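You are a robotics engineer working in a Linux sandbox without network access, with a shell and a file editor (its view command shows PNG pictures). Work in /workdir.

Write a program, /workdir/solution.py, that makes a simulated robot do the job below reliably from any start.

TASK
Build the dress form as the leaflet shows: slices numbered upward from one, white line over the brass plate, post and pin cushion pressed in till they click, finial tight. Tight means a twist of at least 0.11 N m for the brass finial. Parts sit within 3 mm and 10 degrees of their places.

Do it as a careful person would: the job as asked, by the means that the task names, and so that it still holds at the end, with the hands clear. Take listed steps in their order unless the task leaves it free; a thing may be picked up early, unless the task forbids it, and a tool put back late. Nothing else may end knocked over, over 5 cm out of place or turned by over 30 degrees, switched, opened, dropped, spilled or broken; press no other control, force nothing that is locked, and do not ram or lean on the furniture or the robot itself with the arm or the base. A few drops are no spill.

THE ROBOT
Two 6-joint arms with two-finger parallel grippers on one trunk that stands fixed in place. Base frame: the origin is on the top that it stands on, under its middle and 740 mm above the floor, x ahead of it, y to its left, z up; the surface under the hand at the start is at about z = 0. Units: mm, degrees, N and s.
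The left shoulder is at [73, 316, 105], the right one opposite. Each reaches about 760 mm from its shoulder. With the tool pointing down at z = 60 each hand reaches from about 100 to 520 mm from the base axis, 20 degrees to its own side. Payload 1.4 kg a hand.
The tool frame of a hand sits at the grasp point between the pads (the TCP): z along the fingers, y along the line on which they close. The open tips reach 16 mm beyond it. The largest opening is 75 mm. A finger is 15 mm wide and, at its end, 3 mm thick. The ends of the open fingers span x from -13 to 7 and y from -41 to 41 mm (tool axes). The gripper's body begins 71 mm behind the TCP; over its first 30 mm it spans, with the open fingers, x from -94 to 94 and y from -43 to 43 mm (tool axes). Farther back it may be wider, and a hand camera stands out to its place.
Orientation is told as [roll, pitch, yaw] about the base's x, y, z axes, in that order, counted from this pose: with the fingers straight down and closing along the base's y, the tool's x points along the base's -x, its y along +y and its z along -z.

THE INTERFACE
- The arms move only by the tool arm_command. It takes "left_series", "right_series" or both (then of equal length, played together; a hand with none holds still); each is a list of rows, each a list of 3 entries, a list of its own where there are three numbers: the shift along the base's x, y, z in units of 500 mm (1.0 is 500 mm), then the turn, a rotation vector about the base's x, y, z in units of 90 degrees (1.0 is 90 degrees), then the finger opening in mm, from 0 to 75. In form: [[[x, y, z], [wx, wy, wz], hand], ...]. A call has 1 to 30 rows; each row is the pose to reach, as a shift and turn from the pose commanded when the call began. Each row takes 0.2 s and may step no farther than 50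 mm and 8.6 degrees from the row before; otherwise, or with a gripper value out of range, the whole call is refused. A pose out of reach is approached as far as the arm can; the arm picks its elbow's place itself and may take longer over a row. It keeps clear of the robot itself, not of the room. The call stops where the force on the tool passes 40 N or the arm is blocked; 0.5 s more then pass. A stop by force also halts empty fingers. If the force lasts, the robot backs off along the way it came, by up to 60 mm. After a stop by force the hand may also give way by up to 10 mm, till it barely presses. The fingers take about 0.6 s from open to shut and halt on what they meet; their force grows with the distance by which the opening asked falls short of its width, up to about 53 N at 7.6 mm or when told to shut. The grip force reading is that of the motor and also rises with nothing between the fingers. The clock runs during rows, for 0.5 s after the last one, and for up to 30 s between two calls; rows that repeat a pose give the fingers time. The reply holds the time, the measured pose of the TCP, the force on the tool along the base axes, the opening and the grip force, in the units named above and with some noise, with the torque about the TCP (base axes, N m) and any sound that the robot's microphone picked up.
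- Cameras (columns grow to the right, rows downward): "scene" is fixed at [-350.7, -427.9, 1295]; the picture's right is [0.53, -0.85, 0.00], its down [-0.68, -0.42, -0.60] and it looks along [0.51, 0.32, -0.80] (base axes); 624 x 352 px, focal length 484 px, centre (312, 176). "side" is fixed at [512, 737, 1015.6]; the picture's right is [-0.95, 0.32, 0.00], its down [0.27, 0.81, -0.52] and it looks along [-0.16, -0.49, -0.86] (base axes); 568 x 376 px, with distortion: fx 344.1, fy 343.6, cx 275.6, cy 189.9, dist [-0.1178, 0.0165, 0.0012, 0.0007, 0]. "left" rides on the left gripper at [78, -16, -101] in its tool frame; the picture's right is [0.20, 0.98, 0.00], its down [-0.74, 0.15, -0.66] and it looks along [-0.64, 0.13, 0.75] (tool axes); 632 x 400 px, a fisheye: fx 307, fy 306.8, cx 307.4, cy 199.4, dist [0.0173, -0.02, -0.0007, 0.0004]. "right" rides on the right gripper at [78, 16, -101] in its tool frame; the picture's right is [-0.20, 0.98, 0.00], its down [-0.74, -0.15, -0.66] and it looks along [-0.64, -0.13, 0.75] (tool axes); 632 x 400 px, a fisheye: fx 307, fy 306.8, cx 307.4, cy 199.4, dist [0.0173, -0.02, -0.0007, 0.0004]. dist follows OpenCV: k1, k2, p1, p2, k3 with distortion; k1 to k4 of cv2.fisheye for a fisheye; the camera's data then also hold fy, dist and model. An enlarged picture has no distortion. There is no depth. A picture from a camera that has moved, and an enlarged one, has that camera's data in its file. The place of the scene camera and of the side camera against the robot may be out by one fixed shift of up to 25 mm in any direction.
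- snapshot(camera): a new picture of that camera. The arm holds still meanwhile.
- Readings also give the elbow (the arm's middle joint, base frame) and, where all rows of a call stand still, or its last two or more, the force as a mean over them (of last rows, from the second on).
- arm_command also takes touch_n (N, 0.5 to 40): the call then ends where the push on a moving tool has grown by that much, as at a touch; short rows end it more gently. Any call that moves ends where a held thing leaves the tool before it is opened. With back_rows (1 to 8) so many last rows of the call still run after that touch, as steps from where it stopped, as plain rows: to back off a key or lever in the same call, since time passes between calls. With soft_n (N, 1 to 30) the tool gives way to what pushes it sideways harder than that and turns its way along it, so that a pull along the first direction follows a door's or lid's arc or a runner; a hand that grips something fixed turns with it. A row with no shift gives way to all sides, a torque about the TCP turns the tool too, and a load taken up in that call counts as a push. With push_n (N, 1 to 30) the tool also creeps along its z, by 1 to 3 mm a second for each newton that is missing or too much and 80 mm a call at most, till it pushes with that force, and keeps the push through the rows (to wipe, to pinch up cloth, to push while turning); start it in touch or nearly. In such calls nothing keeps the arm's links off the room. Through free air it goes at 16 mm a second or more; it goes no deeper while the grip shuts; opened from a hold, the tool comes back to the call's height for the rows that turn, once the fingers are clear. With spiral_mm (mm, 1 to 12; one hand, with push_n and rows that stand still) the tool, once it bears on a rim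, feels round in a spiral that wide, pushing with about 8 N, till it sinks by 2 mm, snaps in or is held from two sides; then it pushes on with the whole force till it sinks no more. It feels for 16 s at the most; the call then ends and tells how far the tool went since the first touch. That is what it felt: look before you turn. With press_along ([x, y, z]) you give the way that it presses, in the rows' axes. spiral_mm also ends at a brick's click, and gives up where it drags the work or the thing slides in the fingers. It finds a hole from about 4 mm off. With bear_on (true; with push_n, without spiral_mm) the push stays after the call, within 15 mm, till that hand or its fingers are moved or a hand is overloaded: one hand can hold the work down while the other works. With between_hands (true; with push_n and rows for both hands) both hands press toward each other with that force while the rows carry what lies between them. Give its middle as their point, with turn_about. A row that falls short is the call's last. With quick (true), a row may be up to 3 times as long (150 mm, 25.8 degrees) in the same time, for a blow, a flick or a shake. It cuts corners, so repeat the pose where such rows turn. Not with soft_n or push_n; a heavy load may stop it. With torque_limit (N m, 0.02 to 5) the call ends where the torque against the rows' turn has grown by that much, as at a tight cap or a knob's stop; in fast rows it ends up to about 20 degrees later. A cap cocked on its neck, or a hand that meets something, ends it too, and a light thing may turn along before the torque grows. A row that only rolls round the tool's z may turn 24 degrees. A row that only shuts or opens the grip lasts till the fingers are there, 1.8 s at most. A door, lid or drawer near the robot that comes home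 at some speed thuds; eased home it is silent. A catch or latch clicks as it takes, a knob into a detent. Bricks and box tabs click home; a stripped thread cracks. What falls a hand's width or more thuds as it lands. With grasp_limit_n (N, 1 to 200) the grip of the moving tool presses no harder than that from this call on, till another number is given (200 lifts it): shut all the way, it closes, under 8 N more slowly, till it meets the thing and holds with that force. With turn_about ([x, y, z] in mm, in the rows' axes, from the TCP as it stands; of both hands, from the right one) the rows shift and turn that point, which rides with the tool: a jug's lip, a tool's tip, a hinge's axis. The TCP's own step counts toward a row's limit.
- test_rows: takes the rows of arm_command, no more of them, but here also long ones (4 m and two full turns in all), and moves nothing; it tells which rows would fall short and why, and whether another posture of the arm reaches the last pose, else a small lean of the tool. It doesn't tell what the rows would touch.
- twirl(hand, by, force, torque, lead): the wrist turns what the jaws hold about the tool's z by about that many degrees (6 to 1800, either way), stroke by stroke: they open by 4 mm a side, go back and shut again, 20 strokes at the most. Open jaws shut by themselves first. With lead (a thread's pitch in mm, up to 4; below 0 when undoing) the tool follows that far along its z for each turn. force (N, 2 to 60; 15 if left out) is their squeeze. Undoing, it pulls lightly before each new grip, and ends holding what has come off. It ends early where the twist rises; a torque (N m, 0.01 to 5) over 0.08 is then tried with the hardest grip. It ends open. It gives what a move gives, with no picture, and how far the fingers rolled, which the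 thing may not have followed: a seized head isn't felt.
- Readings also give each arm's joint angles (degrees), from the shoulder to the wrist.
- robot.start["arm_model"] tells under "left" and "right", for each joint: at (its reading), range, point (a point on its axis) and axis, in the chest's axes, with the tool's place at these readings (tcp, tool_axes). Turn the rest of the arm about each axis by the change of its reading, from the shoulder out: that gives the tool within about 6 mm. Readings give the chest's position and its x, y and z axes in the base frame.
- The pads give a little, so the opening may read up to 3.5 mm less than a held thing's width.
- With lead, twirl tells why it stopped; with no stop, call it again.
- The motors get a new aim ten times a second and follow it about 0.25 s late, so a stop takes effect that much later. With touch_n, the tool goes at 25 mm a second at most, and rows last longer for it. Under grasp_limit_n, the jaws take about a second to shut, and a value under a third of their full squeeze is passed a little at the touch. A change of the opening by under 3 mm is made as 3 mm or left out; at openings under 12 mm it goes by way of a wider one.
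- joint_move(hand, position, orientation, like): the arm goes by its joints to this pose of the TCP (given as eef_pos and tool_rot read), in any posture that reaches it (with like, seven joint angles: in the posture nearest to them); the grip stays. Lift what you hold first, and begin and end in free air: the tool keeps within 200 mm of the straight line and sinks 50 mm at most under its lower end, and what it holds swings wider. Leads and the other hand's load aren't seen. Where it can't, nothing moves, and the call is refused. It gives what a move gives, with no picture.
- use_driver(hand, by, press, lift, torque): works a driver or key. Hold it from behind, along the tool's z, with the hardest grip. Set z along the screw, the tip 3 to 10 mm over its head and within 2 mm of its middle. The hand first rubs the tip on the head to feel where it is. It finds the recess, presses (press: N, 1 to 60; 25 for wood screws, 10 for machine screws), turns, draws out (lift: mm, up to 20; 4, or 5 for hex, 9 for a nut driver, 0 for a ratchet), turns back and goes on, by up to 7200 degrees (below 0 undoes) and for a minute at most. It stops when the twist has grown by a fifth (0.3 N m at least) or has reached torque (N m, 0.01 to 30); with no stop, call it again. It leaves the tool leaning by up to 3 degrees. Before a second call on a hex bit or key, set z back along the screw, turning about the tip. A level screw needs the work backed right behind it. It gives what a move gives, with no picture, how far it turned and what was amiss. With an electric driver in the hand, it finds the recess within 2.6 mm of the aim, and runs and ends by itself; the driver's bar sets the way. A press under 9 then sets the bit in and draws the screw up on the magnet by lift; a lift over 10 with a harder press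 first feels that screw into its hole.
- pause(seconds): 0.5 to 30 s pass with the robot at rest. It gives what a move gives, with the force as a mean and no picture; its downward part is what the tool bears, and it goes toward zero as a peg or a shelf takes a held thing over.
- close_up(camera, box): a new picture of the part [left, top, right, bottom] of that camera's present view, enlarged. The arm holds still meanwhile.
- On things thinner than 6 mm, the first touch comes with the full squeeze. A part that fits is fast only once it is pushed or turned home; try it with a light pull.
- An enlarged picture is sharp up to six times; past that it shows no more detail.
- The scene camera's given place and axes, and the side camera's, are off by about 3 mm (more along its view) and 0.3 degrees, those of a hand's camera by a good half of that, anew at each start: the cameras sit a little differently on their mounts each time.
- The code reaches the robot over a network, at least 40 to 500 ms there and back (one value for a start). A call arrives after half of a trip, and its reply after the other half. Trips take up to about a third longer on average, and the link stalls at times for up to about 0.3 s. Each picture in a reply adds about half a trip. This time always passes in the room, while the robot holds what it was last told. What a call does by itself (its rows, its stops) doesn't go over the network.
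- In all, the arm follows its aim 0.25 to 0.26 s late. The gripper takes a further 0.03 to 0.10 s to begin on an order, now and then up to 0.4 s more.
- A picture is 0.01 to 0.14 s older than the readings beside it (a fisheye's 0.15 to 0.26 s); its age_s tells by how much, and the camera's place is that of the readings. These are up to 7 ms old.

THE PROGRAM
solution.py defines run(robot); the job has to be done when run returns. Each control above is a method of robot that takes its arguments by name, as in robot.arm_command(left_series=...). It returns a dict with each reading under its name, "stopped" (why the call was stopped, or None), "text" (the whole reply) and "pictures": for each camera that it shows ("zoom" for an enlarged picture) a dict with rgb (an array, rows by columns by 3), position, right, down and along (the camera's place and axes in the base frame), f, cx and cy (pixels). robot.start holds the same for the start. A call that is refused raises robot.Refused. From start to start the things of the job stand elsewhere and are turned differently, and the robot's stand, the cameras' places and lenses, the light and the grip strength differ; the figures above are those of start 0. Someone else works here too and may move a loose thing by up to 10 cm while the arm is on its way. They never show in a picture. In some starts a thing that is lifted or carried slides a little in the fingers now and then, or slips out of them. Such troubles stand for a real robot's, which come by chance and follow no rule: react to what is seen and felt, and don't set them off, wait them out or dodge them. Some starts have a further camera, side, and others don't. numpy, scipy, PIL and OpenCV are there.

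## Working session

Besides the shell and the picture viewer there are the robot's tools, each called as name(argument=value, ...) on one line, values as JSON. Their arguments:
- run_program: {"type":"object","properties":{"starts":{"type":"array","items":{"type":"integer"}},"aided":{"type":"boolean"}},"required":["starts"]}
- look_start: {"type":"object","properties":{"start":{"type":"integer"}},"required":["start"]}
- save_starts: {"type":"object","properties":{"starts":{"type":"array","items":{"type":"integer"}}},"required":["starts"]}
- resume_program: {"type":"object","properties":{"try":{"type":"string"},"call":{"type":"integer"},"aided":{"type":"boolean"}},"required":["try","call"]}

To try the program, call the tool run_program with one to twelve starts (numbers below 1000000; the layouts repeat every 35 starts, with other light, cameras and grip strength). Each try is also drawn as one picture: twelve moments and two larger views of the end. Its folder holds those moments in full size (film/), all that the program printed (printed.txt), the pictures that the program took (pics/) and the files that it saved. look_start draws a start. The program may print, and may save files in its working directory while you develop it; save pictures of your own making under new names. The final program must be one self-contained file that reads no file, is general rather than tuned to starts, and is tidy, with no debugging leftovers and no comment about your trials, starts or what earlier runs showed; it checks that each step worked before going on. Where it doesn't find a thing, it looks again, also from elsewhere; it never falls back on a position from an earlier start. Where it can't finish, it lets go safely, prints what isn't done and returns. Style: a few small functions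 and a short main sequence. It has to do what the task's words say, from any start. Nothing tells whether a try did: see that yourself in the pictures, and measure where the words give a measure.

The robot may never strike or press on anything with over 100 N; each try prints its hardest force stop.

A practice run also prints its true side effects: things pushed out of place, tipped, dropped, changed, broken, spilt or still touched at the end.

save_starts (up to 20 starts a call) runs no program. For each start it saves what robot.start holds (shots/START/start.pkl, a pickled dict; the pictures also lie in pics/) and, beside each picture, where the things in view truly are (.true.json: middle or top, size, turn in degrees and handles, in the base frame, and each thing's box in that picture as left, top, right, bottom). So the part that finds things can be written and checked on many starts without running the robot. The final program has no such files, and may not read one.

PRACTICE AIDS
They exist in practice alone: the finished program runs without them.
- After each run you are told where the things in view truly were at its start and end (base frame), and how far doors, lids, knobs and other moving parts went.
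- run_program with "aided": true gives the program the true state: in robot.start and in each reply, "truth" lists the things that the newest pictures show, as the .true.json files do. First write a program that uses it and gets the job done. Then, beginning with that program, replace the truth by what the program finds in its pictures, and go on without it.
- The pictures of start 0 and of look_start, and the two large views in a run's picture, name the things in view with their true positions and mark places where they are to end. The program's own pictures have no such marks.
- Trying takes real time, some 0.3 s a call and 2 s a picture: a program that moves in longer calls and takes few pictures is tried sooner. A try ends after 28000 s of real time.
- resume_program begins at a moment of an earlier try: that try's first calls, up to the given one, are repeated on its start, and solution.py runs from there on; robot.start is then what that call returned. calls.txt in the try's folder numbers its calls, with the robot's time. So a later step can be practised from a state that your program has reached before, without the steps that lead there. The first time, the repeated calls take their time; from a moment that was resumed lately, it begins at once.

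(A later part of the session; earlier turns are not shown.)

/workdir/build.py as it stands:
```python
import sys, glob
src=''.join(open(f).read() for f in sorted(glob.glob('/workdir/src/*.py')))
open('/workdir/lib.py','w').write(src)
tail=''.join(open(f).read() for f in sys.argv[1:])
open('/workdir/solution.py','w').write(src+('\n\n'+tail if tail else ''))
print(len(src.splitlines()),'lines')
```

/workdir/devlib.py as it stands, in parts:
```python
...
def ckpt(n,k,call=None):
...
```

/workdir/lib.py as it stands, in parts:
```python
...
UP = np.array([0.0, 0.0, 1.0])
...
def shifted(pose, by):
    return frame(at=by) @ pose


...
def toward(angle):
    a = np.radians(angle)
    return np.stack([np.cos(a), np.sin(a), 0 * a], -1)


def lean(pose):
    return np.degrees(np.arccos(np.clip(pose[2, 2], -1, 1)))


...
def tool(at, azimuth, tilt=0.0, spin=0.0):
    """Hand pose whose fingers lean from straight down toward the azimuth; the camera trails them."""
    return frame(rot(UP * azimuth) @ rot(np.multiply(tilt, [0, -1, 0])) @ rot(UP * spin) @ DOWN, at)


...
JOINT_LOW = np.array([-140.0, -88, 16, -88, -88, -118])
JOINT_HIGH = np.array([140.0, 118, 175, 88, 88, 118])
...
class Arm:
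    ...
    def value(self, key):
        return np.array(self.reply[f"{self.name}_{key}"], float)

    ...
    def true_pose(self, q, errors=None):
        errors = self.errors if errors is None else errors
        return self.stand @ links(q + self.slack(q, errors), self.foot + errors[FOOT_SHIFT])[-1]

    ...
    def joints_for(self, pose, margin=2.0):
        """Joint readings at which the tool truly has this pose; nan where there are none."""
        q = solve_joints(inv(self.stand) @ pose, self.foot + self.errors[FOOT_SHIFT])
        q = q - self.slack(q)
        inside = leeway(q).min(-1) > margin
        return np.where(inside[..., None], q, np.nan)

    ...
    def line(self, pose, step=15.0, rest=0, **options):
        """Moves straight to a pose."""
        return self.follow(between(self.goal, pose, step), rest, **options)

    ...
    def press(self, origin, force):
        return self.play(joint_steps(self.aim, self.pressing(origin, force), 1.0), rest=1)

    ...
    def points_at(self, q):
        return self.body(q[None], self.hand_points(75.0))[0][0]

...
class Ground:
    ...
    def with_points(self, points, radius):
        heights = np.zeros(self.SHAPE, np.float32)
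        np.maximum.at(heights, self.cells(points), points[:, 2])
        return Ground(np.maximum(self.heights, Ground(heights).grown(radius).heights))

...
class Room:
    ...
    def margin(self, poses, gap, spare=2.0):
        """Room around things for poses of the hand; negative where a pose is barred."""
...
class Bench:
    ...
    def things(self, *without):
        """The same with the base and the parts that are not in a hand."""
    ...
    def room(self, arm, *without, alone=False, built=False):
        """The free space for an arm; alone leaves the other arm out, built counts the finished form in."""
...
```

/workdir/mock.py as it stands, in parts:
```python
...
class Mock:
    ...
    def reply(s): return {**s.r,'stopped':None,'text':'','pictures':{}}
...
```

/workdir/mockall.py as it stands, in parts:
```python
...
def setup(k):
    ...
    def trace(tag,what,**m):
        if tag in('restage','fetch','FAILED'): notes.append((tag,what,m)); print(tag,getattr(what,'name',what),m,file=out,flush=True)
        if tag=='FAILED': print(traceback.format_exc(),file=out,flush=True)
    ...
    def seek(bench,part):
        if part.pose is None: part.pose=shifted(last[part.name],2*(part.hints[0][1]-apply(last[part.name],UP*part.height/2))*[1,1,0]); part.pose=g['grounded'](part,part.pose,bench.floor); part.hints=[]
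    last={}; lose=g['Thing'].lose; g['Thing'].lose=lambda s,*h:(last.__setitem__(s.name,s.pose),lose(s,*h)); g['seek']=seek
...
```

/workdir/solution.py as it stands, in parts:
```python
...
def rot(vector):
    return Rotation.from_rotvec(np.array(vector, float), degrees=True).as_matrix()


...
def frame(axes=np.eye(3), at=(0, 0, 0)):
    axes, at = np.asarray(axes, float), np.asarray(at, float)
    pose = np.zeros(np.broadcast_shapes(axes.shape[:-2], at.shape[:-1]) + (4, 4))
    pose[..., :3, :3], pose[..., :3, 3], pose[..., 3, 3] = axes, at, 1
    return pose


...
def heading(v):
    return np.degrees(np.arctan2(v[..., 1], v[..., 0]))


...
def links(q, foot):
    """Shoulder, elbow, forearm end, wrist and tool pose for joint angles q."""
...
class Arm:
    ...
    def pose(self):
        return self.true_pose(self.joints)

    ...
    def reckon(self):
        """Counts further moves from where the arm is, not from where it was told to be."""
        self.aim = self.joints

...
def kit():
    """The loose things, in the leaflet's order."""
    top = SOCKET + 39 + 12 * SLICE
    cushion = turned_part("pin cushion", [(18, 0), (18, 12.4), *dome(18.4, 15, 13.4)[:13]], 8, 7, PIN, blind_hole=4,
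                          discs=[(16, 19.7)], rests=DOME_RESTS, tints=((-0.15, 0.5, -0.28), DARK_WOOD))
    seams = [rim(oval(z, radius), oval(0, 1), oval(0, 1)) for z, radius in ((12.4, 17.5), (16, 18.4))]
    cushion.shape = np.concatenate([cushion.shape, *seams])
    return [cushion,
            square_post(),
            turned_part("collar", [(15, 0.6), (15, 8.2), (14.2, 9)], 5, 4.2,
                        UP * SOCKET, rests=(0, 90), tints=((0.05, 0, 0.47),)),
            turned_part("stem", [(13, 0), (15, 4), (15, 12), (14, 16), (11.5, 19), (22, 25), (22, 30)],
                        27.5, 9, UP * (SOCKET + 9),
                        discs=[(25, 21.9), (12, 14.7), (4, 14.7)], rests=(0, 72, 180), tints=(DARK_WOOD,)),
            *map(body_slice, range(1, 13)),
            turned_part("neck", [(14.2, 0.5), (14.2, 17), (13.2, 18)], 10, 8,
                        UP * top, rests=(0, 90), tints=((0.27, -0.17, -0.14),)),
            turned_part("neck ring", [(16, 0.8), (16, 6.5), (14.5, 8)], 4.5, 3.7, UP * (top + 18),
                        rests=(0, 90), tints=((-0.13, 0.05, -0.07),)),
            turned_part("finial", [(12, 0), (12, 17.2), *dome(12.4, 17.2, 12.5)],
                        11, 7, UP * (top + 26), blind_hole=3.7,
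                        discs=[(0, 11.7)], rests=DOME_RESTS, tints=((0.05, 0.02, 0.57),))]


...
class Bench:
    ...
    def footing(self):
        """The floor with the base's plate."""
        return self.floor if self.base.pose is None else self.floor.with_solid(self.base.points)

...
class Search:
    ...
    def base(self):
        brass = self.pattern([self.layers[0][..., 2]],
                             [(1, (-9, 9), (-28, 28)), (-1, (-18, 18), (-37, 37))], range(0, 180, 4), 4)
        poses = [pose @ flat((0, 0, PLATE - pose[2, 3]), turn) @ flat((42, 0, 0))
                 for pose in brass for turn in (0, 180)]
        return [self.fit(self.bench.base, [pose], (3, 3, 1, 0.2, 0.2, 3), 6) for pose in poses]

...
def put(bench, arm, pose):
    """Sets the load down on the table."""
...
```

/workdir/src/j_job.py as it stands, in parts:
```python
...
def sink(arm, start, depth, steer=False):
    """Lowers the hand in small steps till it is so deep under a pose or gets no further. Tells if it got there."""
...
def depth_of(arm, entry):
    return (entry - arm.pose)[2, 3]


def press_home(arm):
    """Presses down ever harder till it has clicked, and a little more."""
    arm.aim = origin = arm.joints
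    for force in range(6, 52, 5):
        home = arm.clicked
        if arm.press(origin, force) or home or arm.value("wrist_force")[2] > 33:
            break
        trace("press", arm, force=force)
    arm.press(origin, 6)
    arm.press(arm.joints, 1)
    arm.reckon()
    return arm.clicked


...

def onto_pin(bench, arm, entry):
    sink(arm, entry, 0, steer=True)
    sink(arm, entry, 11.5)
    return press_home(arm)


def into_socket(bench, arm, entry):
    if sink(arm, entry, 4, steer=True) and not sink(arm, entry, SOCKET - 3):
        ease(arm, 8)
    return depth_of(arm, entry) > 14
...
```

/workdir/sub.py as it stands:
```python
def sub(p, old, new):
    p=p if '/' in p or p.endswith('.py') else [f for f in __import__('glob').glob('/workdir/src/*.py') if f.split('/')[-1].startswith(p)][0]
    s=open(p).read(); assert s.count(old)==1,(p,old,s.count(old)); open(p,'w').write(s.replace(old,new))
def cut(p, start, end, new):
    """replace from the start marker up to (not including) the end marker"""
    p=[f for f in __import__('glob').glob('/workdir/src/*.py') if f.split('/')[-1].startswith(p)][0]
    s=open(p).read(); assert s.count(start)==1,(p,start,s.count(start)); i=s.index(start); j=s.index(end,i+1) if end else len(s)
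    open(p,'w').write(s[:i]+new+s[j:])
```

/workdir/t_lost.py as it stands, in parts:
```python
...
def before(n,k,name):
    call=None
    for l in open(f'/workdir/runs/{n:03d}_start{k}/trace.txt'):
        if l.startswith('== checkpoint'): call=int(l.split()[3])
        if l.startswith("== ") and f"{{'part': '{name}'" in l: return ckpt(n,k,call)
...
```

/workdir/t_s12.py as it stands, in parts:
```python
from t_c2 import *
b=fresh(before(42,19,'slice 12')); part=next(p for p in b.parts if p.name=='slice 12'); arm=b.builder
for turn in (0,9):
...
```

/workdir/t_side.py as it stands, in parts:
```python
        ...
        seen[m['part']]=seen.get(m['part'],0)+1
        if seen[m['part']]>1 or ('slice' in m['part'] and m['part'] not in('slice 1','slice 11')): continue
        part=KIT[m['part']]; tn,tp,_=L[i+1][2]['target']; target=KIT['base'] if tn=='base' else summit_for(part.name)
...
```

```bash
cd /workdir && f=$(grep -l "heard: pop" runs/*/trace.txt); echo $f; grep -B16 -A32 "heard: pop" $f | cut -c1-190; sed -n 1,200p mock.py
```

```text
runs/039_start11/trace.txt
#40 held pin cushion score 0.86 at [279.6 295.6  25.5] lean 0 moved [-0.1  0.5  0. ] [-0.1  0.1 -0. ]
#41 side base score 0.53 at [330.  310.2  12.4] lean 0 moved [-2.1 -3.2  3.5] [ 0. -0.  0.]
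#42 side pin cushion score 0.45 at [279.9 295.9  25.4] lean 0 moved [ 0.4  0.3 -0.1] [ 0. -0.  0.]
#43 align pin cushion score 0.70 at [279.7 295.7  25.5] lean 0 moved [ 0.2  0.1 -0. ] [-0.  -0.4 -0. ] | base [332.  313.3   9. ] 0.65
error left t=494.5 [278.4 295.1  43.6] F[-0.2  0.2 -0.1] gap 34.6 error=[ 0.2 -0.9 -0. ] turn=[-0.1  0.3  0. ]
sink left t=496.1 [278.5 294.1  40. ] F[0.3 0.  0.3] gap 34.6 depth=-1.4 lead=0.0 off=[ 0.6 -0.2] turn=[-0.2 -0.3  0.4]
sink left t=497.0 [277.8 294.5  38.5] F[-0.4 -0.4 -0.3] gap 34.6 depth=0.1 lead=0.4 off=[-0.1  0.2] turn=[-0.2 -0.3  0.4]
sink left t=497.8 [278.3 294.7  35. ] F[0.2 0.  1. ] gap 34.6 depth=3.7 lead=0.0 off=[0.4 0.4] turn=[-0.3 -0.5  0.5]
sink left t=498.6 [278.4 294.5  31.7] F[-0.7 -0.3 -0.7] gap 34.6 depth=7.0 lead=0.2 off=[0.5 0.2] turn=[-0.3 -0.5  0.4]
sink left t=499.4 [278.5 294.2  28.5] F[ 0.  -0.3 -0.5] gap 34.6 depth=10.2 lead=0.5 off=[ 0.6 -0.1] turn=[-0.3 -0.5  0.4]
sink left t=500.2 [278.5 294.3  26.9] F[0.4 0.5 3.1] gap 34.6 depth=11.8 lead=0.7 off=[ 0.6 -0. ] turn=[-0.3 -0.5  0.4]
press left t=501.5 [278.  294.2  26.5] F[1.7 1.  5.8] gap 34.6 force=6
press left t=502.7 [277.7 294.   26. ] F[ 0.   0.9 11.9] gap 34.6 force=11
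press left t=503.9 [277.4 294.1  25.6] F[ 0.9  0.6 16.2] gap 34.6 force=16
!! call 255 t=505.1 ['heard: snap'] None
press left t=505.1 [276.9 293.6  24.1] F[ 0.9 -0.3 21.5] gap 34.6 force=21
!! call 256 t=506.7 ['heard: pop'] None
!! call 257 t=507.9 ['heard: snap'] None
== checkpoint call 259 t=511.1 cpu=199 before after mount pin cushion
== mount {'part': 'post', 'cpu': 199}
#44 ends post score 0.81 at [486.3 723.9  25.4] lean 90 moved [-0.4  0.9 -0.4] [-0.4 -0.3  0. ]
tip [68.  9.] {}
fetch left t=525.8 [458.2 587.8  75.3] F[-0.4 -0.1  0. ] gap 74.6 part=post cost=[2.2 0.2] tilt=65.0
#45 look post score 0.64 at [489.1 723.6  25.5] lean 90 moved [ 2.9 -0.2  0. ] [-0.   0.  -0.4]
at left t=548.5 [488.3 592.9  37.5] F[-1.3 -0.8  0.7] gap 21.8 off=[-0.5 -0.3 -0.7]
gripped left t=549.7 [488.5 592.7  37.4] F[ 0.1 -0.4  0.6] gap 9.4 want=10.0
#46 held post score 0.61 at [485.9 709.6  75.9] lean 89 moved [-0.3 -0.   0.1] [ 0.  -0.   0.1]
#47 held post score 0.70 at [327.9 315.5  53.2] lean 1 moved [ 0.9 -0.2  0. ] [-0.1 -0.1 -0. ]
#48 held post score 0.69 at [330.5 313.4  40.5] lean 0 moved [-1.6 -0.  -0. ] [0.1 0.2 0. ]
#49 side base score 0.54 at [330.2 313.6  11.1] lean 0 moved [-1.8  0.3  2.1] [0. 0. 0.]
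#50 side post score 0.57 at [328.7 312.3  38.3] lean 0 moved [-1.7 -1.1 -2.3] [-0.   0.1  0. ]
#51 side base score 0.50 at [330.4 311.9  11.7] lean 0 moved [-1.6 -1.5  2.7] [0. 0. 0.]
#52 side post score 0.66 at [328.8 312.7  37.7] lean 0 moved [-1.7 -0.7 -2.8] [0.1 0.1 0. ]
#53 align post score 0.61 at [330.1 313.4  40. ] lean 1 moved [-0.4 -0.  -0.6] [-0.1  0.3  0.1] | base [333.5 314.2  11.7] 0.54
error left t=571.7 [321.3 309.3 171.5] F[ 0.3 -0.6  1. ] gap 9.4 error=[-3.5  0.4 -3.7] turn=[ 0.3  0.6 -0.1]
#54 held post score 0.70 at [333.7 314.   41. ] lean 0 moved [ 0.2 -0.1  0. ] [-0. -0.  0.]
#55 side base score 0.50 at [330.5 312.   11.6] lean 0 moved [-2.9 -2.2  2.6] [0.  0.  0.1]
#56 side post score 0.60 at [333.8 313.7  41. ] lean 0 moved [ 0.1 -0.3  0. ] [ 0.  0. -0.]
#57 side base score 0.54 at [333.2 313.5  10.8] lean 0 moved [-0.2 -0.7  1.8] [ 0.  0. -0.]
#58 side post score 0.68 at [333.6 313.6  40.7] lean 0 moved [-0.1 -0.4 -0.3] [-0.  0.  0.]
#59 align post score 0.63 at [333.4 313.9  40.9] lean 0 moved [-0.3 -0.1 -0.1] [-0.1  0.2 -0. ] | base [333.4 314.7   9.2] 0.52
error left t=579.8 [323.2 310.2 175.1] F[-0.9  1.3 -0.9] gap 9.4 error=[-0.2 -0.7 -0.3] turn=[-0.1  0.1 -0.2]
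sink left t=586.8 [324.3 310.  174.1] F[0.3 0.  1.2] gap 9.4 depth=-7.7 lead=2.5 off=[ 1.5 -0.7] turn=[-0.2 -0.3 -0.3]
sink left t=587.6 [322.  311.4 170.2] F[-0.1  0.   0. ] gap 9.4 depth=-3.8 lead=2.1 off=[-0.9  0.7] turn=[-0.2 -0.1 -0.1]
sink left t=588.5 [322.4 310.9 167. ] F[ 0.6  0.2 -0.3] gap 9.4 depth=-0.6 lead=2.4 off=[-0.5  0.2] turn=[-0.2 -0.1 -0.2]
sink left t=589.3 [322.6 311.2 165.2] F[-1.7 -1.7  1.1] gap 9.4 depth=1.2 lead=4.1 off=[-0.3  0.5] turn=[-0.3 -0.3 -0.2]
sink left t=590.1 [322.5 311.  161.1] F[ 0.6 -0.8  0.2] gap 9.4 depth=5.3 lead=3.3 off=[-0.4  0.3] turn=[-0.3 -0.4 -0.2]
sink left t=590.9 [322.4 310.9 156.3] F[ 0.9 -0.4 -1. ] gap 9.4 depth=10.1 lead=0.0 off=[-0.5  0.2] turn=[-0.2 -0.1 -0.2]
sink left t=591.8 [322.5 311.  152.7] F[ 0.  -0.1 -0.2] gap 9.4 depth=13.7 lead=0.0 off=[-0.3  0.3] turn=[-0.2 -0.1 -0.3]
import pickle, copy, glob, numpy as np, lib
from lib import *
class Mock:
    """kinematic stand-in: tracks perfectly, blank pictures"""
    class Refused(Exception): pass
    def __init__(s,start,joints=None):
        s.start=start; s.r={k:v for k,v in start.items() if k!='pictures'}; s.calls=0; s.rows=0
        s.arms={n:Arm(s,n) for n in ('left','right')}; s.cam={n:start['pictures'][n] for n in s.arms}; s.pose={n:a.reading for n,a in s.arms.items()}
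        s.width=None; s.cmd=dict(s.pose); s.rng=np.random.default_rng(0)
    def put(s,n,T,gap):
        a=s.arms[n]; u=solve_joints(T,a.foot); W=JOINT_LAG*1.1
        q=solve_joints(s.pose[n],a.foot); moved=np.abs(u-solve_joints(s.cmd[n],a.foot)).max()>1e-4; s.cmd[n]=T
        if moved: u=u+s.rng.normal(0,.07,6); q=np.clip(q,u-W,u+W)
        T=s.pose[n]=links(q,a.foot)[-1]
        s.r[n+'_eef_pos']=T[:3,3].tolist(); s.r[n+'_tool_rot']=Rotation.from_matrix(T[:3,:3]@DOWN).as_euler('xyz',degrees=True).tolist()
        s.r[n+'_joint angles']=[-a.side*q[0],q[1],0,q[2],q[3],90+a.side*q[4],a.side*q[5]]; s.r[n+'_finger_gap']=gap
    def reply(s): return {**s.r,'stopped':None,'text':'','pictures':{}}
    def arm_command(s,**k):
        s.calls+=1
        for n in s.arms:
            rows=k.get(n+'_series')
            if rows is None: continue
            assert 1<=len(rows)<=30; s.rows+=len(rows)
            T0=s.cmd[n]; prev=T0
            for d,w,g in rows:
                T=frame(rot(np.array(w)*90)@T0[:3,:3],T0[:3,3]+np.array(d)*500)
                a,b=apart(T,prev); assert a<=50 and b<=8.6,(a,b); assert 0<=g<=75; prev=T
            s.put(n,T,g or (s.width(n) if s.width else 0))
        return s.reply()
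    def pause(s,**k): return s.reply()
    def picture(s,n):
        a=s.arms[n]; C=s.pose[n]@a.given_mount
        return {**s.cam[n],'rgb':np.zeros_like(s.cam[n]['rgb']),'position':C[:3,3],'right':C[:3,0],'down':C[:3,1],'along':C[:3,2]}
    def snapshot(s,camera): return {'pictures':{camera:s.picture(camera)}}
    def close_up(s,camera,box): return {'pictures':{'zoom':s.picture(camera)}}
def fake(g,robot):
    g['fit_together']=lambda guesses,starts,play,reach:([x.pose for x in guesses],[np.full(50,.9)]*len(guesses))
    g['likely_poses']=lambda guess,step:[(1,guess,guess.pose)]
    take=g['take']; W={}
    def take2(bench,arm,part,grasp):
        W[arm.name]=float(g['width'](part,grasp)); take(bench,arm,part,grasp)
    g['take']=take2; robot.width=lambda n:W.get(n,0)
    ph=g['press_home']; g['press_home']=lambda arm:(True)
if __name__=='__main__':
    import os
    os.makedirs('/tmp/mock',exist_ok=True); os.chdir('/tmp/mock')
    if os.path.exists('log.pkl'): os.remove('log.pkl')
    r=Mock(pickle.load(open('/workdir/shots/0/start.pkl','rb')))
    g={'__name__':'lib'}; exec(compile(open('/workdir/solution.py').read(),'solution.py','exec'),g); fake(g,r)
    g['restored']=lambda robot:None; g['checkpoint']=lambda *a:None
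    g['run'](r); print('calls',r.calls)
```

```bash
cd /workdir && for f in runs/044_start2[0-9]/trace.txt runs/039*/trace.txt; do echo "$f: $(awk '/^== mount.*pin cushion/{p=1} /^== mount.*post/{p=0} p' $f | grep -E '^press|^sink|heard|STUCK' | sed -E 's/^press.* ([-0-9.]+) *\] F\[.* ([-0-9.]+) *\] gap.*force=([0-9]+).*/P\3:z\1,F\2/; s/^sink.* ([-0-9.]+) *\] F\[.* ([-0-9.]+) *\] gap.*depth=([-0-9.]+).*/d\3,F\2/; s/.*heard: ([a-z]+).*/<\1>/; s/^STUCK.*/STUCK/' | tr '\n' ' ')"; done | cut -c6-330
```

```text
044_start20/trace.txt: d-2.3,F-0.2 d-0.3,F-0.2 d2.2,F-0.2 d5.3,F0.3 d8.0,F0. d11.4,F1. P6:z26.5,F6.2 P11:z25.5,F11.7 <snap> P16:z24.,F14.1 
044_start21/trace.txt: d-2.3,F1. d-0.1,F0. d3.8,F-0.3 d6.8,F-0.8 d11.2,F0. P6:z26.5,F7.7 P11:z26.2,F10.3 <snap> P16:z24.6,F16.1 
044_start22/trace.txt: d-3.0,F1. d0.1,F0.2 d3.4,F-1.4 d7.4,F-0.3 d10.6,F3.1 P6:z26.3,F5.6 P11:z25.4,F10. <snap> P16:z23.4,F14.6 
044_start23/trace.txt: d-4.5,F0.5 d-1.3,F0. d0.9,F0.1 d3.6,F-0.7 d7.4,F0.6 d10.6,F4.4 P6:z26.3,F7.4 <snap> P11:z25.2,F12. 
044_start24/trace.txt: d-2.9,F0.5 d0.5,F0.3 d3.9,F0.9 d7.7,F0.4 d11.2,F-0.1 P6:z26.,F4.6 P11:z25.4,F9.9 P16:z24.6,F14.1 STUCK d-3.3,F1. d0.8,F0. d3.3,F0.4 d7.6,F0.6 d10.6,F0.3 P6:z26.2,F3.5 P11:z25.4,F9.3 P16:z24.7,F14.3 STUCK d-2.0,F0.1 d1.1,F0.1 d3.9,F2.1 d7.4,F1.1 d11.0,F1.2 P6:z26.,F5.4 P11:z25.3,F10.5 P16:z24.4,F14.2 S
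044_start25/trace.txt: 
044_start26/trace.txt: d-3.8,F0.1 d1.1,F0.5 d3.3,F-0.4 d7.4,F0.3 d11.1,F-0.2 P6:z26.8,F5.6 <snap> P11:z25.,F11.2 
044_start27/trace.txt: d-3.1,F0.7 d0.7,F0.6 d4.0,F0.2 d7.8,F0.4 d11.0,F3. P6:z25.7,F8. P11:z25.2,F11.2 <snap> P16:z24.1,F13.6 
044_start28/trace.txt: d-1.8,F0.3 d-1.3,F1.5 d0.5,F0.3 d5.3,F0.8 d8.4,F1.1 d11.0,F0.4 P6:z27.4,F6.8 <snap> P11:z25.9,F12.2 
044_start29/trace.txt: d-1.3,F-0.1 d-0.7,F0.4 d3.1,F0.6 d6.8,F0.5 d9.9,F0.7 d11.5,F5.2 P6:z27.2,F8.7 P11:z26.7,F12. P16:z26.2,F16. <snap> P21:z25.3,F20.1 
039_start10/trace.txt: d-3.4,F0.6 d-0.7,F0. d2.7,F0.1 d6.8,F0.2 d9.9,F-0.2 d12.0,F1.6 P6:z27.,F5.4 P11:z26.1,F11.7 P16:z25.2,F15.3 <snap> P21:z23.4,F18.7 
039_start11/trace.txt: d-0.6,F0.1 d2.6,F1.5 d6.6,F0.8 d10.5,F0.9 P6:z26.8,F5.4 P11:z26.3,F9.4 P16:z25.7,F13.9 P21:z25.4,F18.6 P26:z23.3,F19.9 P31:z20.4,F24.8 P36:z20.3,F28. STUCK d-2.8,F0.1 d0.6,F0. d4.0,F-0.2 d7.5,F0. d11.5,F0.2 P6:z26.3,F6.1 P11:z25.9,F8.6 P16:z25.6,F14.9 P21:z25.2,F18.6 P26:z22.2,F21.3 P31:z20.5,F25.2 P3
039_start12/trace.txt: d-2.2,F-0.9 d-0.9,F-1.3 d3.9,F0.2 d7.5,F0.2 d10.0,F0.8 d11.2,F3.1 P6:z27.5,F8.7 P11:z27.,F11.7 P16:z26.5,F17.4 <snap> P21:z25.4,F20. 
039_start13/trace.txt: d-3.0,F0.4 d0.4,F-0.6 d3.6,F1.2 d7.1,F0.3 d10.5,F-0.2 d10.9,F2.1 P6:z24.8,F7. P11:z24.2,F11.5 <snap> P16:z23.5,F15.7 
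039_start14/trace.txt: d-3.5,F-0.1 d1.1,F-0.6 d2.6,F-0.5 d8.0,F1.1 d10.4,F0.6 d11.6,F2.2 P6:z26.2,F6.8 <snap> P11:z24.7,F11.8 
039_start16/trace.txt: d-2.4,F0.2 d0.7,F0.7 d3.5,F0. d7.1,F0.4 d10.4,F0.4 d12.4,F2.2 P6:z27.1,F6.8 P11:z26.4,F11.2 <snap> P16:z25.4,F12.3 
039_start4/trace.txt: d-2.1,F1. d2.3,F-0.4 d5.7,F-0.1 d7.9,F-0.1 d10.8,F2.5 P6:z26.7,F7.5 P11:z26.,F12.2 <snap> P16:z24.3,F14.8 
039_start7/trace.txt: d-2.5,F0.6 d0.1,F0.4 d4.9,F-0.1 d7.7,F-0.4 d11.2,F1.4 P6:z26.4,F6.3 P11:z26.1,F11.7 <snap> P16:z25.1,F14.5 
039_start8/trace.txt: d-1.2,F-0.5 d0.5,F0.3 d3.7,F0.1 d7.8,F-0.9 d10.7,F0.1 P6:z26.1,F5.9 P11:z25.5,F10.2 <snap> P16:z23.8,F14.2 
039_start9/trace.txt: d-3.1,F0.2 d1.9,F-0.4 d5.6,F1. d7.9,F0.1 d11.0,F1.5 P6:z26.,F7.6 P11:z25.7,F11.3 <snap> P16:z24.3,F14.9 
```

```bash
cd /workdir && export OMP_NUM_THREADS=1 OPENBLAS_NUM_THREADS=1 && cat > e1.py <<'E'
from sub import *
sub('j_job','''    """Presses down ever harder till it has clicked, and a little more."""
    arm.aim = origin = arm.joints
    for force in range(6, 52, 5):
        home = arm.clicked
        if arm.press(origin, force) or home or arm.value("wrist_force")[2] > 33:
''','''    """Presses down ever harder till it clicks."""
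    arm.aim = origin = arm.joints
    for force in range(6, 52, 4):
        if arm.clicked or arm.press(origin, force) or arm.value("wrist_force")[2] > 33:
''')
sub('j_job','''    sink(arm, entry, 11.5)
    return press_home(arm)
''','''    sink(arm, entry, 11.5)
    press_home(arm)
    for _ in range(15):
        if not arm.clicked and depth_of(arm, entry) > 6:
            arm.line(shifted(arm.goal, 2 * UP))
    return arm.clicked
''')
sub('j_job','''def onto_pin(bench, arm, entry):
''','''def onto_pin(bench, arm, entry):
    """Presses the cushion on. Its catch may take only as the push comes off, so the hand rises in small steps."""
''')
E
python3 e1.py; for f in runs/044_start2[0-9]/trace.txt runs/039*/trace.txt; do echo "$f: $(awk '/^== mount.*post/{p=1} /^== mount.*collar/{p=0} p' $f | grep -E '^press|heard|STUCK|^#[0-9]+ top' | sed -E 's/^press.* ([-0-9.]+) *\] F\[.* ([-0-9.]+) *\] gap.*force=([0-9]+).*/P\3:z\1,F\2/; s/.*heard: ([a-z]+).*/<\1>/; s/^STUCK.*/STUCK/; s/^#.*/TOP/' | tr '\n' ' ')"; done | cut -c6-200; for s in 20 21 22 23 24 26 27 28 29; do echo $s $(grep -m1 "^#[0-9]* base" runs/044_start$s/trace.txt | cut -c1-70); done; for d in runs/039*; do echo $d $(grep -m1 "^#[0-9]* base" $d/trace.txt | cut -c1-70); done; cat mockdrop.py; sed -n 1,75p src/f_things.py
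```

```text
044_start20/trace.txt: TOP P6:z216.,F7.3 P11:z215.,F10.5 <snap> P16:z213.1,F15. 
044_start21/trace.txt: TOP P6:z215.3,F8.2 P11:z214.6,F12.9 <snap> P16:z212.9,F16.9 
044_start22/trace.txt: TOP P6:z214.9,F6.8 P11:z214.2,F11.3 <snap> P16:z212.8,F18.2 
044_start23/trace.txt: TOP P6:z213.5,F5.2 P11:z212.8,F11.3 <snap> P16:z211.5,F15.9 
044_start24/trace.txt: TOP P6:z213.6,F5.9 P11:z212.8,F10.9 <snap> P16:z211.5,F16.2 
044_start25/trace.txt: 
044_start26/trace.txt: TOP P6:z213.8,F4. P11:z213.,F8.7 <snap> P16:z211.3,F13.2 
044_start27/trace.txt: TOP P6:z212.9,F6.9 P11:z212.3,F11.9 <snap> P16:z210.7,F15.5 
044_start28/trace.txt: TOP P6:z215.5,F5.9 P11:z215.1,F11.3 <snap> P16:z213.8,F14.3 
044_start29/trace.txt: TOP P6:z214.5,F6.1 P11:z214.2,F9.6 <snap> P16:z212.8,F13.8 
039_start10/trace.txt: TOP P6:z213.1,F7.1 P11:z212.5,F10.1 <snap> P16:z210.7,F14.5 
039_start11/trace.txt: TOP P6:z214.2,F6.6 P11:z213.3,F12. <snap> P16:z211.9,F16.5 
039_start12/trace.txt: TOP P6:z214.9,F5.1 P11:z214.4,F10.4 <snap> P16:z213.1,F14.5 
039_start13/trace.txt: STUCK TOP P6:z213.5,F5.1 P11:z212.9,F9. <snap> P16:z211.7,F14.5 
039_start14/trace.txt: STUCK TOP P6:z214.2,F5.5 P11:z213.4,F10.8 <snap> P16:z211.9,F12.6 
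039_start16/trace.txt: STUCK STUCK TOP P6:z215.,F6.1 P11:z214.4,F9.6 <snap> P16:z212.4,F13.7 
039_start4/trace.txt: TOP P6:z213.3,F4.1 P11:z212.6,F11.4 <snap> P16:z210.7,F15.1 
039_start7/trace.txt: TOP P6:z215.,F4.5 P11:z214.6,F10.6 <snap> P16:z213.2,F14. 
039_start8/trace.txt: TOP P6:z214.,F7.4 P11:z213.5,F11.4 <snap> P16:z211.6,F14.8 
039_start9/trace.txt: TOP P6:z214.,F6.4 P11:z213.1,F9.1 <snap> P16:z211.8,F14.6 
20 #61 base base score 0.72 at [315.2 435.7 10.4] lean 0 moved [-0.3 -0.
21 #1 base base score 0.70 at [321.5 132.9 9.6] lean 0 moved [-0.5 -0.5
22 #1 base base score 0.82 at [320.2 138.7 10.4] lean 0 moved [-0.9 -0.7
23 #25 base base score 0.64 at [332.9 -56. 9.9] lean 0 moved [-0.3 1.
24 #5 base base score 0.78 at [322.9 442. 10.3] lean 1 moved [0.3 0.3 0
26 #9 base base score 0.73 at [326.4 139.1 10. ] lean 0 moved [-0.7 -0.9
27 #2 base base score 0.68 at [318.3 337.1 9.6] lean 1 moved [0.3 1.2 1
28 #5 base base score 0.73 at [332.4 136.4 9.9] lean 0 moved [-0.7 -0.7
29 #69 base base score 0.74 at [321.7 231.9 10.3] lean 0 moved [-1.2 -0.
runs/039_start10 #25 base base score 0.79 at [316.1 142. 9.6] lean 0 moved [-0.1 -0.
runs/039_start11 #2 base base score 0.72 at [319.2 341.3 10.1] lean 1 moved [0.9 1.3 1
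runs/039_start12 #1 base base score 0.74 at [324.5 235.6 10.1] lean 0 moved [-0.7 -0.5
runs/039_start13 #61 base base score 0.65 at [327.8 331. 10. ] lean 0 moved [-0.7 -0.
runs/039_start14 #26 base base score 0.65 at [327.7 242.1 9.3] lean 0 moved [0.3 1.1
runs/039_start16 #5 base base score 0.74 at [318.8 439. 9.9] lean 0 moved [-0.3 -0.2
runs/039_start4 #1 base base score 0.78 at [313.6 135.4 10.1] lean 0 moved [-0.6 -1.
runs/039_start7 #5 base base score 0.76 at [339.4 437. 9.8] lean 0 moved [-1.1 1.2
runs/039_start8 #5 base base score 0.78 at [321. 141.2 9.9] lean 0 moved [-0.9 -0.5
runs/039_start9 #1 base base score 0.71 at [ 322.5 -157.7 9.9] lean 0 moved [-0.2
from mockall import *
k=int(sys.argv[1]); os.makedirs('/tmp/mock',exist_ok=True); os.chdir('/tmp/mock'); os.system('rm -f *')
r=Mock(pickle.load(open(f'/workdir/shots/{k}/start.pkl','rb')))
g={'__name__':'lib'}; exec(compile(open('/workdir/solution.py').read(),'/workdir/solution.py','exec'),g); fake(g,r)
ex=g['examine_post']; g['examine_post']=lambda b:None; g['merit']=lambda *a:1.0; g['survey']=survey=lambda bench:world(k,g,bench); g['STOP']=sys.argv[2]; g['seek']=lambda b,p:setattr(p,'pose',p.last_pose); g['settled']=lambda b,p:p.pose is not None
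g['run'](r); os.system('tail -n 4 trace.txt | cut -c1-200; cat crash.txt 2>/dev/null')


# ---------------------------------------------------------------- the kit
# A part's origin is on its axis, in its bottom face; a slice's x runs along its white line.
# The base's origin is on the socket's axis, on top of the plate; the brass plate lies toward its -x.

SECTIONS = [(23, 27, 40), (25, 29, 42), (25, 29, 42), (24.5, 26.5, 39.5), (23, 22, 35), (21, 19, 30), (22, 19, 30.5),
            (25, 21, 33), (32, 22, 36), (30, 23, 38), (23, 23, 41), (17.5, 19, 42), (15.5, 16.5, 26)]
SLICE, HOLE, PLATE, SOCKET, POST, SHOULDER_AT, BOARD = 13.0, 5.27, 10.0, 23.0, 258.0, 243.2, 8.0
PIN, BOARD_SIZE, LEAFLET, SWEEP = np.array([0.0, -56.0, 0.0]), np.array([300.0, 290.0]), 420, 94
DARK_WOOD, DOME_RESTS = (-0.25, 0.05, -0.06), (0, *range(90, 181, 15))
NUMERALS = [  # the print on the labels, 16 x 16 dots each
    "00c001c007c007c001c001c001c001c001c001c001c001c001c001c001c000c0",
    "03c007e00ff00e700e700e70007000e001e001c00380078007000ff00ff00ff0",
    "038007e00fe00e700e7000f001e001e000e000700e700e700ef00fe007e00000",
    "01e003e003e003e007e007e006e006e00ee00ee00ef00ff00ff000e000e00060",
    "07e00fe00fe00e000e800fe00ff00e70007000700e700e700ef00fe007e00000",
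    "07001f801fc039c039c038003f803f803fc039c039c039c039c01f9c1f9c0000",
    "0ff00ff00ff000f000e000e001c001c003c00380038003800780070007000700",
    "038007e00ff00e700e700ff007e007e00ff00e700e700e700ff007e007e00000",
    "06001f803fc039c039c039c039c03fc01fc00dc001c039c039c03f9c1f9c0000",
    "0c701cfc7dfc7dde1dce1dce1dce1dce1dce1dce1dce1dce1dde1dfc1cfc0000",
    "06180e383ef83ef80e380e380e380e380e380e380e380e380e380e380e380618",
    "1c783cfc7dfe7dce1dce1dce1c0e1c1c1c3c1c381c701ce01ce01dfe1dfe19fe"]


@dataclass(eq=False)
class Thing:
    name: str
    shape: np.ndarray                 # edge samples
    solid: np.ndarray                 # points on its surface
    waist: float = 0.0                # the height at which it is pinched
    depth: float = 0.0                # how far the fingertips may reach below that
    seat: np.ndarray = None           # its place in the base's frame
    discs: list = field(default_factory=list)
    number: int = 0
    rests: tuple = (0,)               # the angles at which its axis can lean on a level floor
    tints: tuple = ()                 # its brightness, redness and yellowness against the boards; last, those of its underside
    pose: np.ndarray = None
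    mounted: bool = False
    former: np.ndarray = None         # while its pose is unknown: its last one, which the arms still avoid
    hints: list = field(default_factory=list)      # and where it may be: chance, place and how far from it
    tried: list = field(default_factory=list)      # the grasps by which it has been taken
    missed: list = field(default_factory=list)     # the places where it turned out not to be

    def lose(self, *places):
        self.hints = [(0.3, place * [1, 1, 0], 150) for place in (*places, self.middle)]
        self.former, self.pose = self.last_pose, None

    def miss(self):
        self.missed.append(self.middle)
        self.lose()

    @property
    def last_pose(self):
        return self.former if self.pose is None else self.pose

    @property
    def height(self):
        return self.solid[:, 2].max()

    @property
    def points(self):
        return apply(self.last_pose, self.solid)

    @property
    def middle(self):
        return apply(self.last_pose, UP * self.height / 2)

    @property
    def radius(self):
        return norm(self.solid - UP * self.height / 2).max()


def skin(outlines):
```

```bash
cd /workdir && export OMP_NUM_THREADS=1 OPENBLAS_NUM_THREADS=1 && cat > mockck.py <<'E'
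from mockall import *
import gzip
def at(n,k,after):
    """a mock bench at the checkpoint of run n, start k whose name ends with `after`"""
    r,g,notes=setup(0); bench=g['Bench'](r)
    call=[l.split()[3] for l in open(f'/workdir/runs/{n:03d}_start{k}/trace.txt') if l.startswith('== checkpoint') and l.strip().endswith(after)][0]
    c=devlib.ckpt(n,k,call)
    for a,d in zip(bench.arms,c.arms):
        a.errors,a.stand=d.errors,d.stand; T=links(d.aim,d.foot)[-1]; r.pose[a.name]=r.cmd[a.name]=T; r.put(a.name,T,75.); a.reply=r.reply(); a.reckon()
    bench.centre,bench.wood,bench.sheet=c.centre,c.wood,c.sheet; bench.floor,bench.fixed=g['Ground'](c.floor.heights),g['Ground'](c.fixed.heights)
    for p,q in zip(bench.parts+[bench.base],c.parts+[c.base]): p.pose,p.mounted=q.pose,q.mounted
    return r,g,notes,bench,{p.name:p for p in bench.parts}
def lay(g,b,p,x,y,yaw,rest=0):
    p.pose=g['grounded'](p,frame(rot(UP*yaw)@rot([0,rest,0]),(x,y,0))@frame(at=-UP*p.height/2),b.footing()); p.tried=[]; p.missed=[]
E
cat > t_34.py <<'E'
from mockck import *
r,g,notes,b,P=at(44,29,'slice 11')
print(b.base.pose[:3,3],heading(b.base.pose[:3,0]),[a.foot for a in b.arms])
for n,x,y,yaw in (('slice 12',140,321,float(sys.argv[1])),('neck',490,126,0),('neck ring',273,407,0),('finial',440,-70,0)): lay(g,b,P[n],x,y,yaw)
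t=time.time()
try: g['persist'](b,g['mount'],P['slice 12'],attempts=2)
except Exception as e: print(repr(e))
print(time.time()-t); print(open('trace.txt').read()[:2500])
E
python3 build.py; cp best_048.py solution.py; python3 t_34.py 3
```

```text
2673 lines
[326.62 238.68   7.84] 65.25824824447137 [array([ 60., 300.,   0.]), array([  60., -300.,    0.])]
Missing('it went wrong 2 times')
8.15019178390503
restage right {'part': 'slice 12', 'to': array([270.,  40.,   8.]), 'cost': np.float64(12.667633706606477), 'lean': [np.float64(8.537736462515939e-07), np.float64(0.0)], 'tilt': [np.float64(45.0), np.float64(45.0)]}
FAILED no room for the right arm {}
Traceback (most recent call last):
  File "/workdir/lib.py", line 1259, in move
    travel(self.room(arm), pose)
    ~~~~~~^^^^^^^^^^^^^^^^^^^^^^
  File "/workdir/lib.py", line 657, in travel
    raise Blocked(f"no room for the {arm.name} arm")
lib.Blocked: no room for the right arm

During handling of the above exception, another exception occurred:

Traceback (most recent call last):
  File "/workdir/lib.py", line 2645, in persist
    return step(bench, *args)
  File "/workdir/lib.py", line 2615, in mount
    steps.get(part, mount_on_post)(bench, part)
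    ~~~~~~~~~~~~~~~~~~~~~~~~~~~~~~^^^^^^^^^^^^^
  File "/workdir/lib.py", line 2527, in mount_on_post
    insert(bench, part, over_post)
    ~~~~~~^^^^^^^^^^^^^^^^^^^^^^^^
  File "/workdir/lib.py", line 2377, in insert
    arm, height = fetch(bench, part), entry_height(bench, part)
                  ~~~~~^^^^^^^^^^^^^
  File "/workdir/lib.py", line 2348, in fetch
    restage(bench, part, choices[costs < costs.min() + 3], costs[costs < costs.min() + 3])
    ~~~~~~~^^^^^^^^^^^^^^^^^^^^^^^^^^^^^^^^^^^^^^^^^^^^^^^^^^^^^^^^^^^^^^^^^^^^^^^^^^^^^^^
  File "/workdir/lib.py", line 2019, in restage
    take(bench, arm, part, grasp)
    ~~~~^^^^^^^^^^^^^^^^^^^^^^^^^
  File "/workdir/mock.py", line 41, in take2
    W[arm.name]=float(g['width'](part,grasp)); take(bench,arm,part,grasp)
                                               ~~~~^^^^^^^^^^^^^^^^^^^^^^
  File "/workdir/lib.py", line 1875, in take
    hand = reach_for(bench, arm, part, grasp, opening(part, grasp))
  File "/workdir/lib.py", line 1867, in reach_for
    bench.move(arm, hover(part.pose @ grasp), 110)
    ~~~~~~~~~~^^^^^^^^^^^^^^^^^^^^^^^^^^^^^^^^^^^^
  File "/workdir/lib.py", line 1262, in move
    travel(self.room(arm), pose)
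    ~~~~~~^^^^^^^^^^^^^^^^^^^^^^
  File "/workdir/lib.py", line 657, in travel
    raise Blocked(f"no room for the {arm.name} arm")
lib.Blocked: no room for the right arm

restage right {'part': 'slice 12', 'to': array([270.,  40.,   8.]), 'cost': np.float64(13.360075012840099), 'lean': [np.float64(8.537736462515939e-07), np.float64(0.0)], 'tilt': [np.float64(45.0), np.float64(45.0)]}
FAILED no room for the right arm {}
Traceback (most recent call last):
  File "/workdir/lib.py", li
```

```bash
cd /workdir && export OMP_NUM_THREADS=1 OPENBLAS_NUM_THREADS=1 && cat > t_34b.py <<'E'
from mockck import *
from scipy.spatial import cKDTree
r,g,notes,b,P=at(44,29,'slice 11')
for n,x,y,yaw in (('slice 12',140,321,float(sys.argv[1])),('neck',490,126,0),('neck ring',273,407,0),('finial',440,-70,0)): lay(g,b,P[n],x,y,yaw)
p=P['slice 12']; L,R=b.arms
for a in b.arms:
    ch,c=g['picks'](b,a,p); print(a.name,len(ch),c.round(1), [(int(heading(-(p.pose@x)[:3,0])),int(180-lean(p.pose@x))) for x in ch])
for gr in ch[:3]:
  pose=g['hover'](p.pose@gr); pts=R.points_at(R.joints_for(pose)); T=cKDTree(pts); print('min x',pts[pts[:,1]>100,0].min())
  for reach,z,tilt in ((150,190,25),(300,190,25),(400,220,40)):
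    out=[]
    for az in (50,70,90,110,130,150):
        q=L.joints_for(tool(L.foot+reach*toward(az)+UP*z,az,tilt))
        if not np.isfinite(q).all(): out.append(None); continue
        lp=L.points_at(q); room=g['Room'](R,b.footing(),b.things().with_points(lp,16))
        out.append((az,int(T.query(lp)[0].min()),float(room.margin(pose,40.)),float(b.room(L,alone=True).margin(L.true_pose(q),75.))))
    print(reach,q.round(),out)
print(JOINT_LOW,JOINT_HIGH)
print(b.fixed.heights[::20,450::25].astype(int))
E
python3 t_34b.py 3; grep -n "def map_table" -A48 src/h_table.py
```

```text
left 0 [] []
right 3 [6.5 6.8 7.5] [(92, 45), (92, 50), (92, 40)]
min x 90.70854175576457
150 [nan nan nan nan nan nan] [(50, 22, -1.0, 22.0), (70, 13, -1.0, 22.0), (90, 5, -1.0, 22.0), (110, 1, -1.0, 22.0), (130, 3, -1.0, 22.0), None]
300 [nan nan nan nan nan nan] [(50, 4, -1.0, 22.0), (70, 4, -1.0, 22.0), (90, 4, -1.0, 22.0), (110, 2, -1.0, 22.0), (130, 4, -1.0, 22.0), None]
400 [nan nan nan nan nan nan] [(50, 3, -1.0, 22.0), (70, 3, -1.0, 22.0), (90, 4, 1.5, 22.0), (110, 3, -1.0, 22.0), (130, 7, 4.0, 22.0), None]
min x 91.36047355264614
150 [nan nan nan nan nan nan] [(50, 19, -1.0, 22.0), (70, 10, -1.0, 22.0), (90, 5, 4.0, 22.0), (110, 3, -1.0, 22.0), (130, 2, -1.0, 22.0), None]
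300 [nan nan nan nan nan nan] [(50, 5, -1.0, 22.0), (70, 7, -1.0, 22.0), (90, 4, 1.5, 22.0), (110, 3, -1.0, 22.0), (130, 5, -1.0, 22.0), None]
400 [nan nan nan nan nan nan] [(50, 2, -1.0, 22.0), (70, 5, -1.0, 22.0), (90, 4, 1.5, 22.0), (110, 7, 4.0, 22.0), (130, 17, 8.0, 22.0), None]
min x 90.04852425057423
150 [nan nan nan nan nan nan] [(50, 25, -1.0, 22.0), (70, 18, -1.0, 22.0), (90, 11, -1.0, 22.0), (110, 3, -1.0, 22.0), (130, 0, -1.0, 22.0), None]
300 [nan nan nan nan nan nan] [(50, 5, -1.0, 22.0), (70, 4, -1.0, 22.0), (90, 3, -1.0, 22.0), (110, 5, -1.0, 22.0), (130, 4, -1.0, 22.0), None]
400 [nan nan nan nan nan nan] [(50, 3, -1.0, 22.0), (70, 3, -1.0, 22.0), (90, 5, 1.5, 22.0), (110, 4, -1.0, 22.0), (130, 6, 4.0, 22.0), None]
[-140.  -88.   16.  -88.  -88. -118.] [140. 118. 175.  88.  88. 118.]
[[  0   0   0   0   0   0  45  45   0   0   0   0   0   0   0   0   0  45  45  45  45 900 900 900]
 [  0   0   0   0   0   0  45   0   0   0   0   0   0   0   0   0   0  45  45  45  45 900 900 900]
 [  0   0   0   0   0   0   0   0   0   0   0   0   0   0   0   0   0  45  45  45  45 900 900 900]
 [  0   0   0   0   0   0   0   0   0   0   0   0   0   0   0   0   0   0   0   0   0 900 900 900]
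 [  0   0   0   0   0   0   0   0   0   0   0   0   0   0   0   0   0   0   0   0   0 900 900 900]
 [  0   0   0   0   0   0   0   0   0   0   0   0   0   0   0   0   0   0   0   0   0 900 900 900]
 [  0   0   0   0   0   0   0   0   0   0   0   0   0   0   0   0   0   0   0   0   0 900 900 900]
 [  0   0   0   0   0   0   0   0   0   0   0   0   0   0   0   0   0   0   0   0   0 900 900 900]
 [  0   0   0   0   0   0   0   0   0   0   0   0   0   0   0   0   0   0   0   0   0 900 900 900]
 [  0   0   0   0   0   0   0   0   0   0   0   0   0   0   0   0   0  45  45  45   0 900 900 900]
 [  0   0   0   0   0   0   0   0   0   0   0   0   0   0   0   0   0  45  45  45   0 900 900 900]
 [  0   0   0   0   0   0   0   0   0   0   0   0   0   0   0   0  45  45  45  45  45 900 900 900]
 [  0   0   0   0   0   0   0   0   0   0   0   0   0   0   0   0  45  45  45  45  45 900 900 900]
 [  0   0   0   0   0   0   0   0   0   0   0   0   0   0   0   0  45  45  45  45  45 900 900 900]
 [  0   0   0   0   0   0   0   0   0   0   0   0   0   0   0   0   0  45  45   0   0 900 900 900]
 [  0   0   0   0   0   0   0   0  19   0   0   0   0   0   0   0   0   0   0   0   0 900 900 900]
 [  0   6   3   0   0   0   0   0   0   0   0   0   0   0   0   0   0   0   0   0   0 900 900 900]
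 [  0  75  72  70  67  64  61  58  55   0   0   0   0   0   0   0   0   0   0   0   0 900 900 900]
 [  0 145 142 139 136 133 130 127 124   0   0   0   0   0   0   0   0   0   0   0   0 900 900 900]
 [  0 215 212 209 206 203 200 197 194   0   0   0   0   0   0   0   0   0   0   0   0 900 900 900]
 [  0 275 275 275 275 272 269 267 264   0   0   0   0   0   0   0   0   0   0   0   0 900 900 900]
 [  0 275 275 275 275 275 275 275 275   0   0   0   0   0   0   0   0   0   0   0   0 900 900 900]
 [900 900 900 900 900 900 900 900 900 900 900 900 900 900 900 900 900 900 900 900 900 900 900 900]
 [900 900 900 900 900 900 900 900 900 900 900 900 900 900 900 900 900 900 900 900 900 900 900 900]]
101:def map_table(bench, pictures, points):
102-    """Levels the frame on the table and maps the boards, the leaflet, the cloths and the walls."""
103-    boards = find_boards(pictures)
104-    move = level(bench, pictures, apply(boards, tray().solid[::2]).reshape(-1, 3))
105-    boards, bench.floor = [flat(pose[:3, 3] * [1, 1, 0], heading(pose[:3, 0])) for pose in move @ boards], Ground()
106-    for pose in boards:
107-        bench.floor = bench.floor.with_solid(apply(pose, tray().solid))
108-    image, wood = overhead(pictures, bench.floor.surface[::2, ::2]).repeat(2, 0).repeat(2, 1), bench.floor.heights > 0
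109-    bench.centre, bench.wood = np.mean(boards, 0)[:3, 3], np.nanmedian(image[wood], 0)
110-    mat = np.nanmedian(image[(bench.floor.grown(60).heights > 0) & ~wood, 1])
111-    redness = (image[..., 1] - mat) / (bench.wood[1] - mat)
112-    regions, _ = ndimage.label(Ground(redness < 0.25).opened(16).heights + bench.floor.grown(130).heights)
113-    local = apply(inv(boards[0]), bench.floor.surface)
114-    (_, right), (back, left) = np.percentile(local[regions == regions[wood][0], :2], [0.02, 99.98], 0)
115-    feet = apply(inv(boards[0]), [arm.foot for arm in bench.arms])[:, 1]
116-    walls = ~inside(local, (-np.inf, back - 12), (min(right + 12, feet.min() - 115), max(left - 12, feet.max() + 115)))
117-    cloths = Ground((redness > 0.5) & (bench.floor.grown(12).heights == 0)).opened(36).grown(10).heights
118-    leaflet = Ground(leaflet_heights(pictures, apply(move, points)))
119-    bench.sheet = leaflet.surface[(leaflet.heights > 25) & (leaflet.heights < 275)][::13]
120-    bench.fixed = Ground(np.max([900 * walls, 45 * cloths, leaflet.heights], 0))
```

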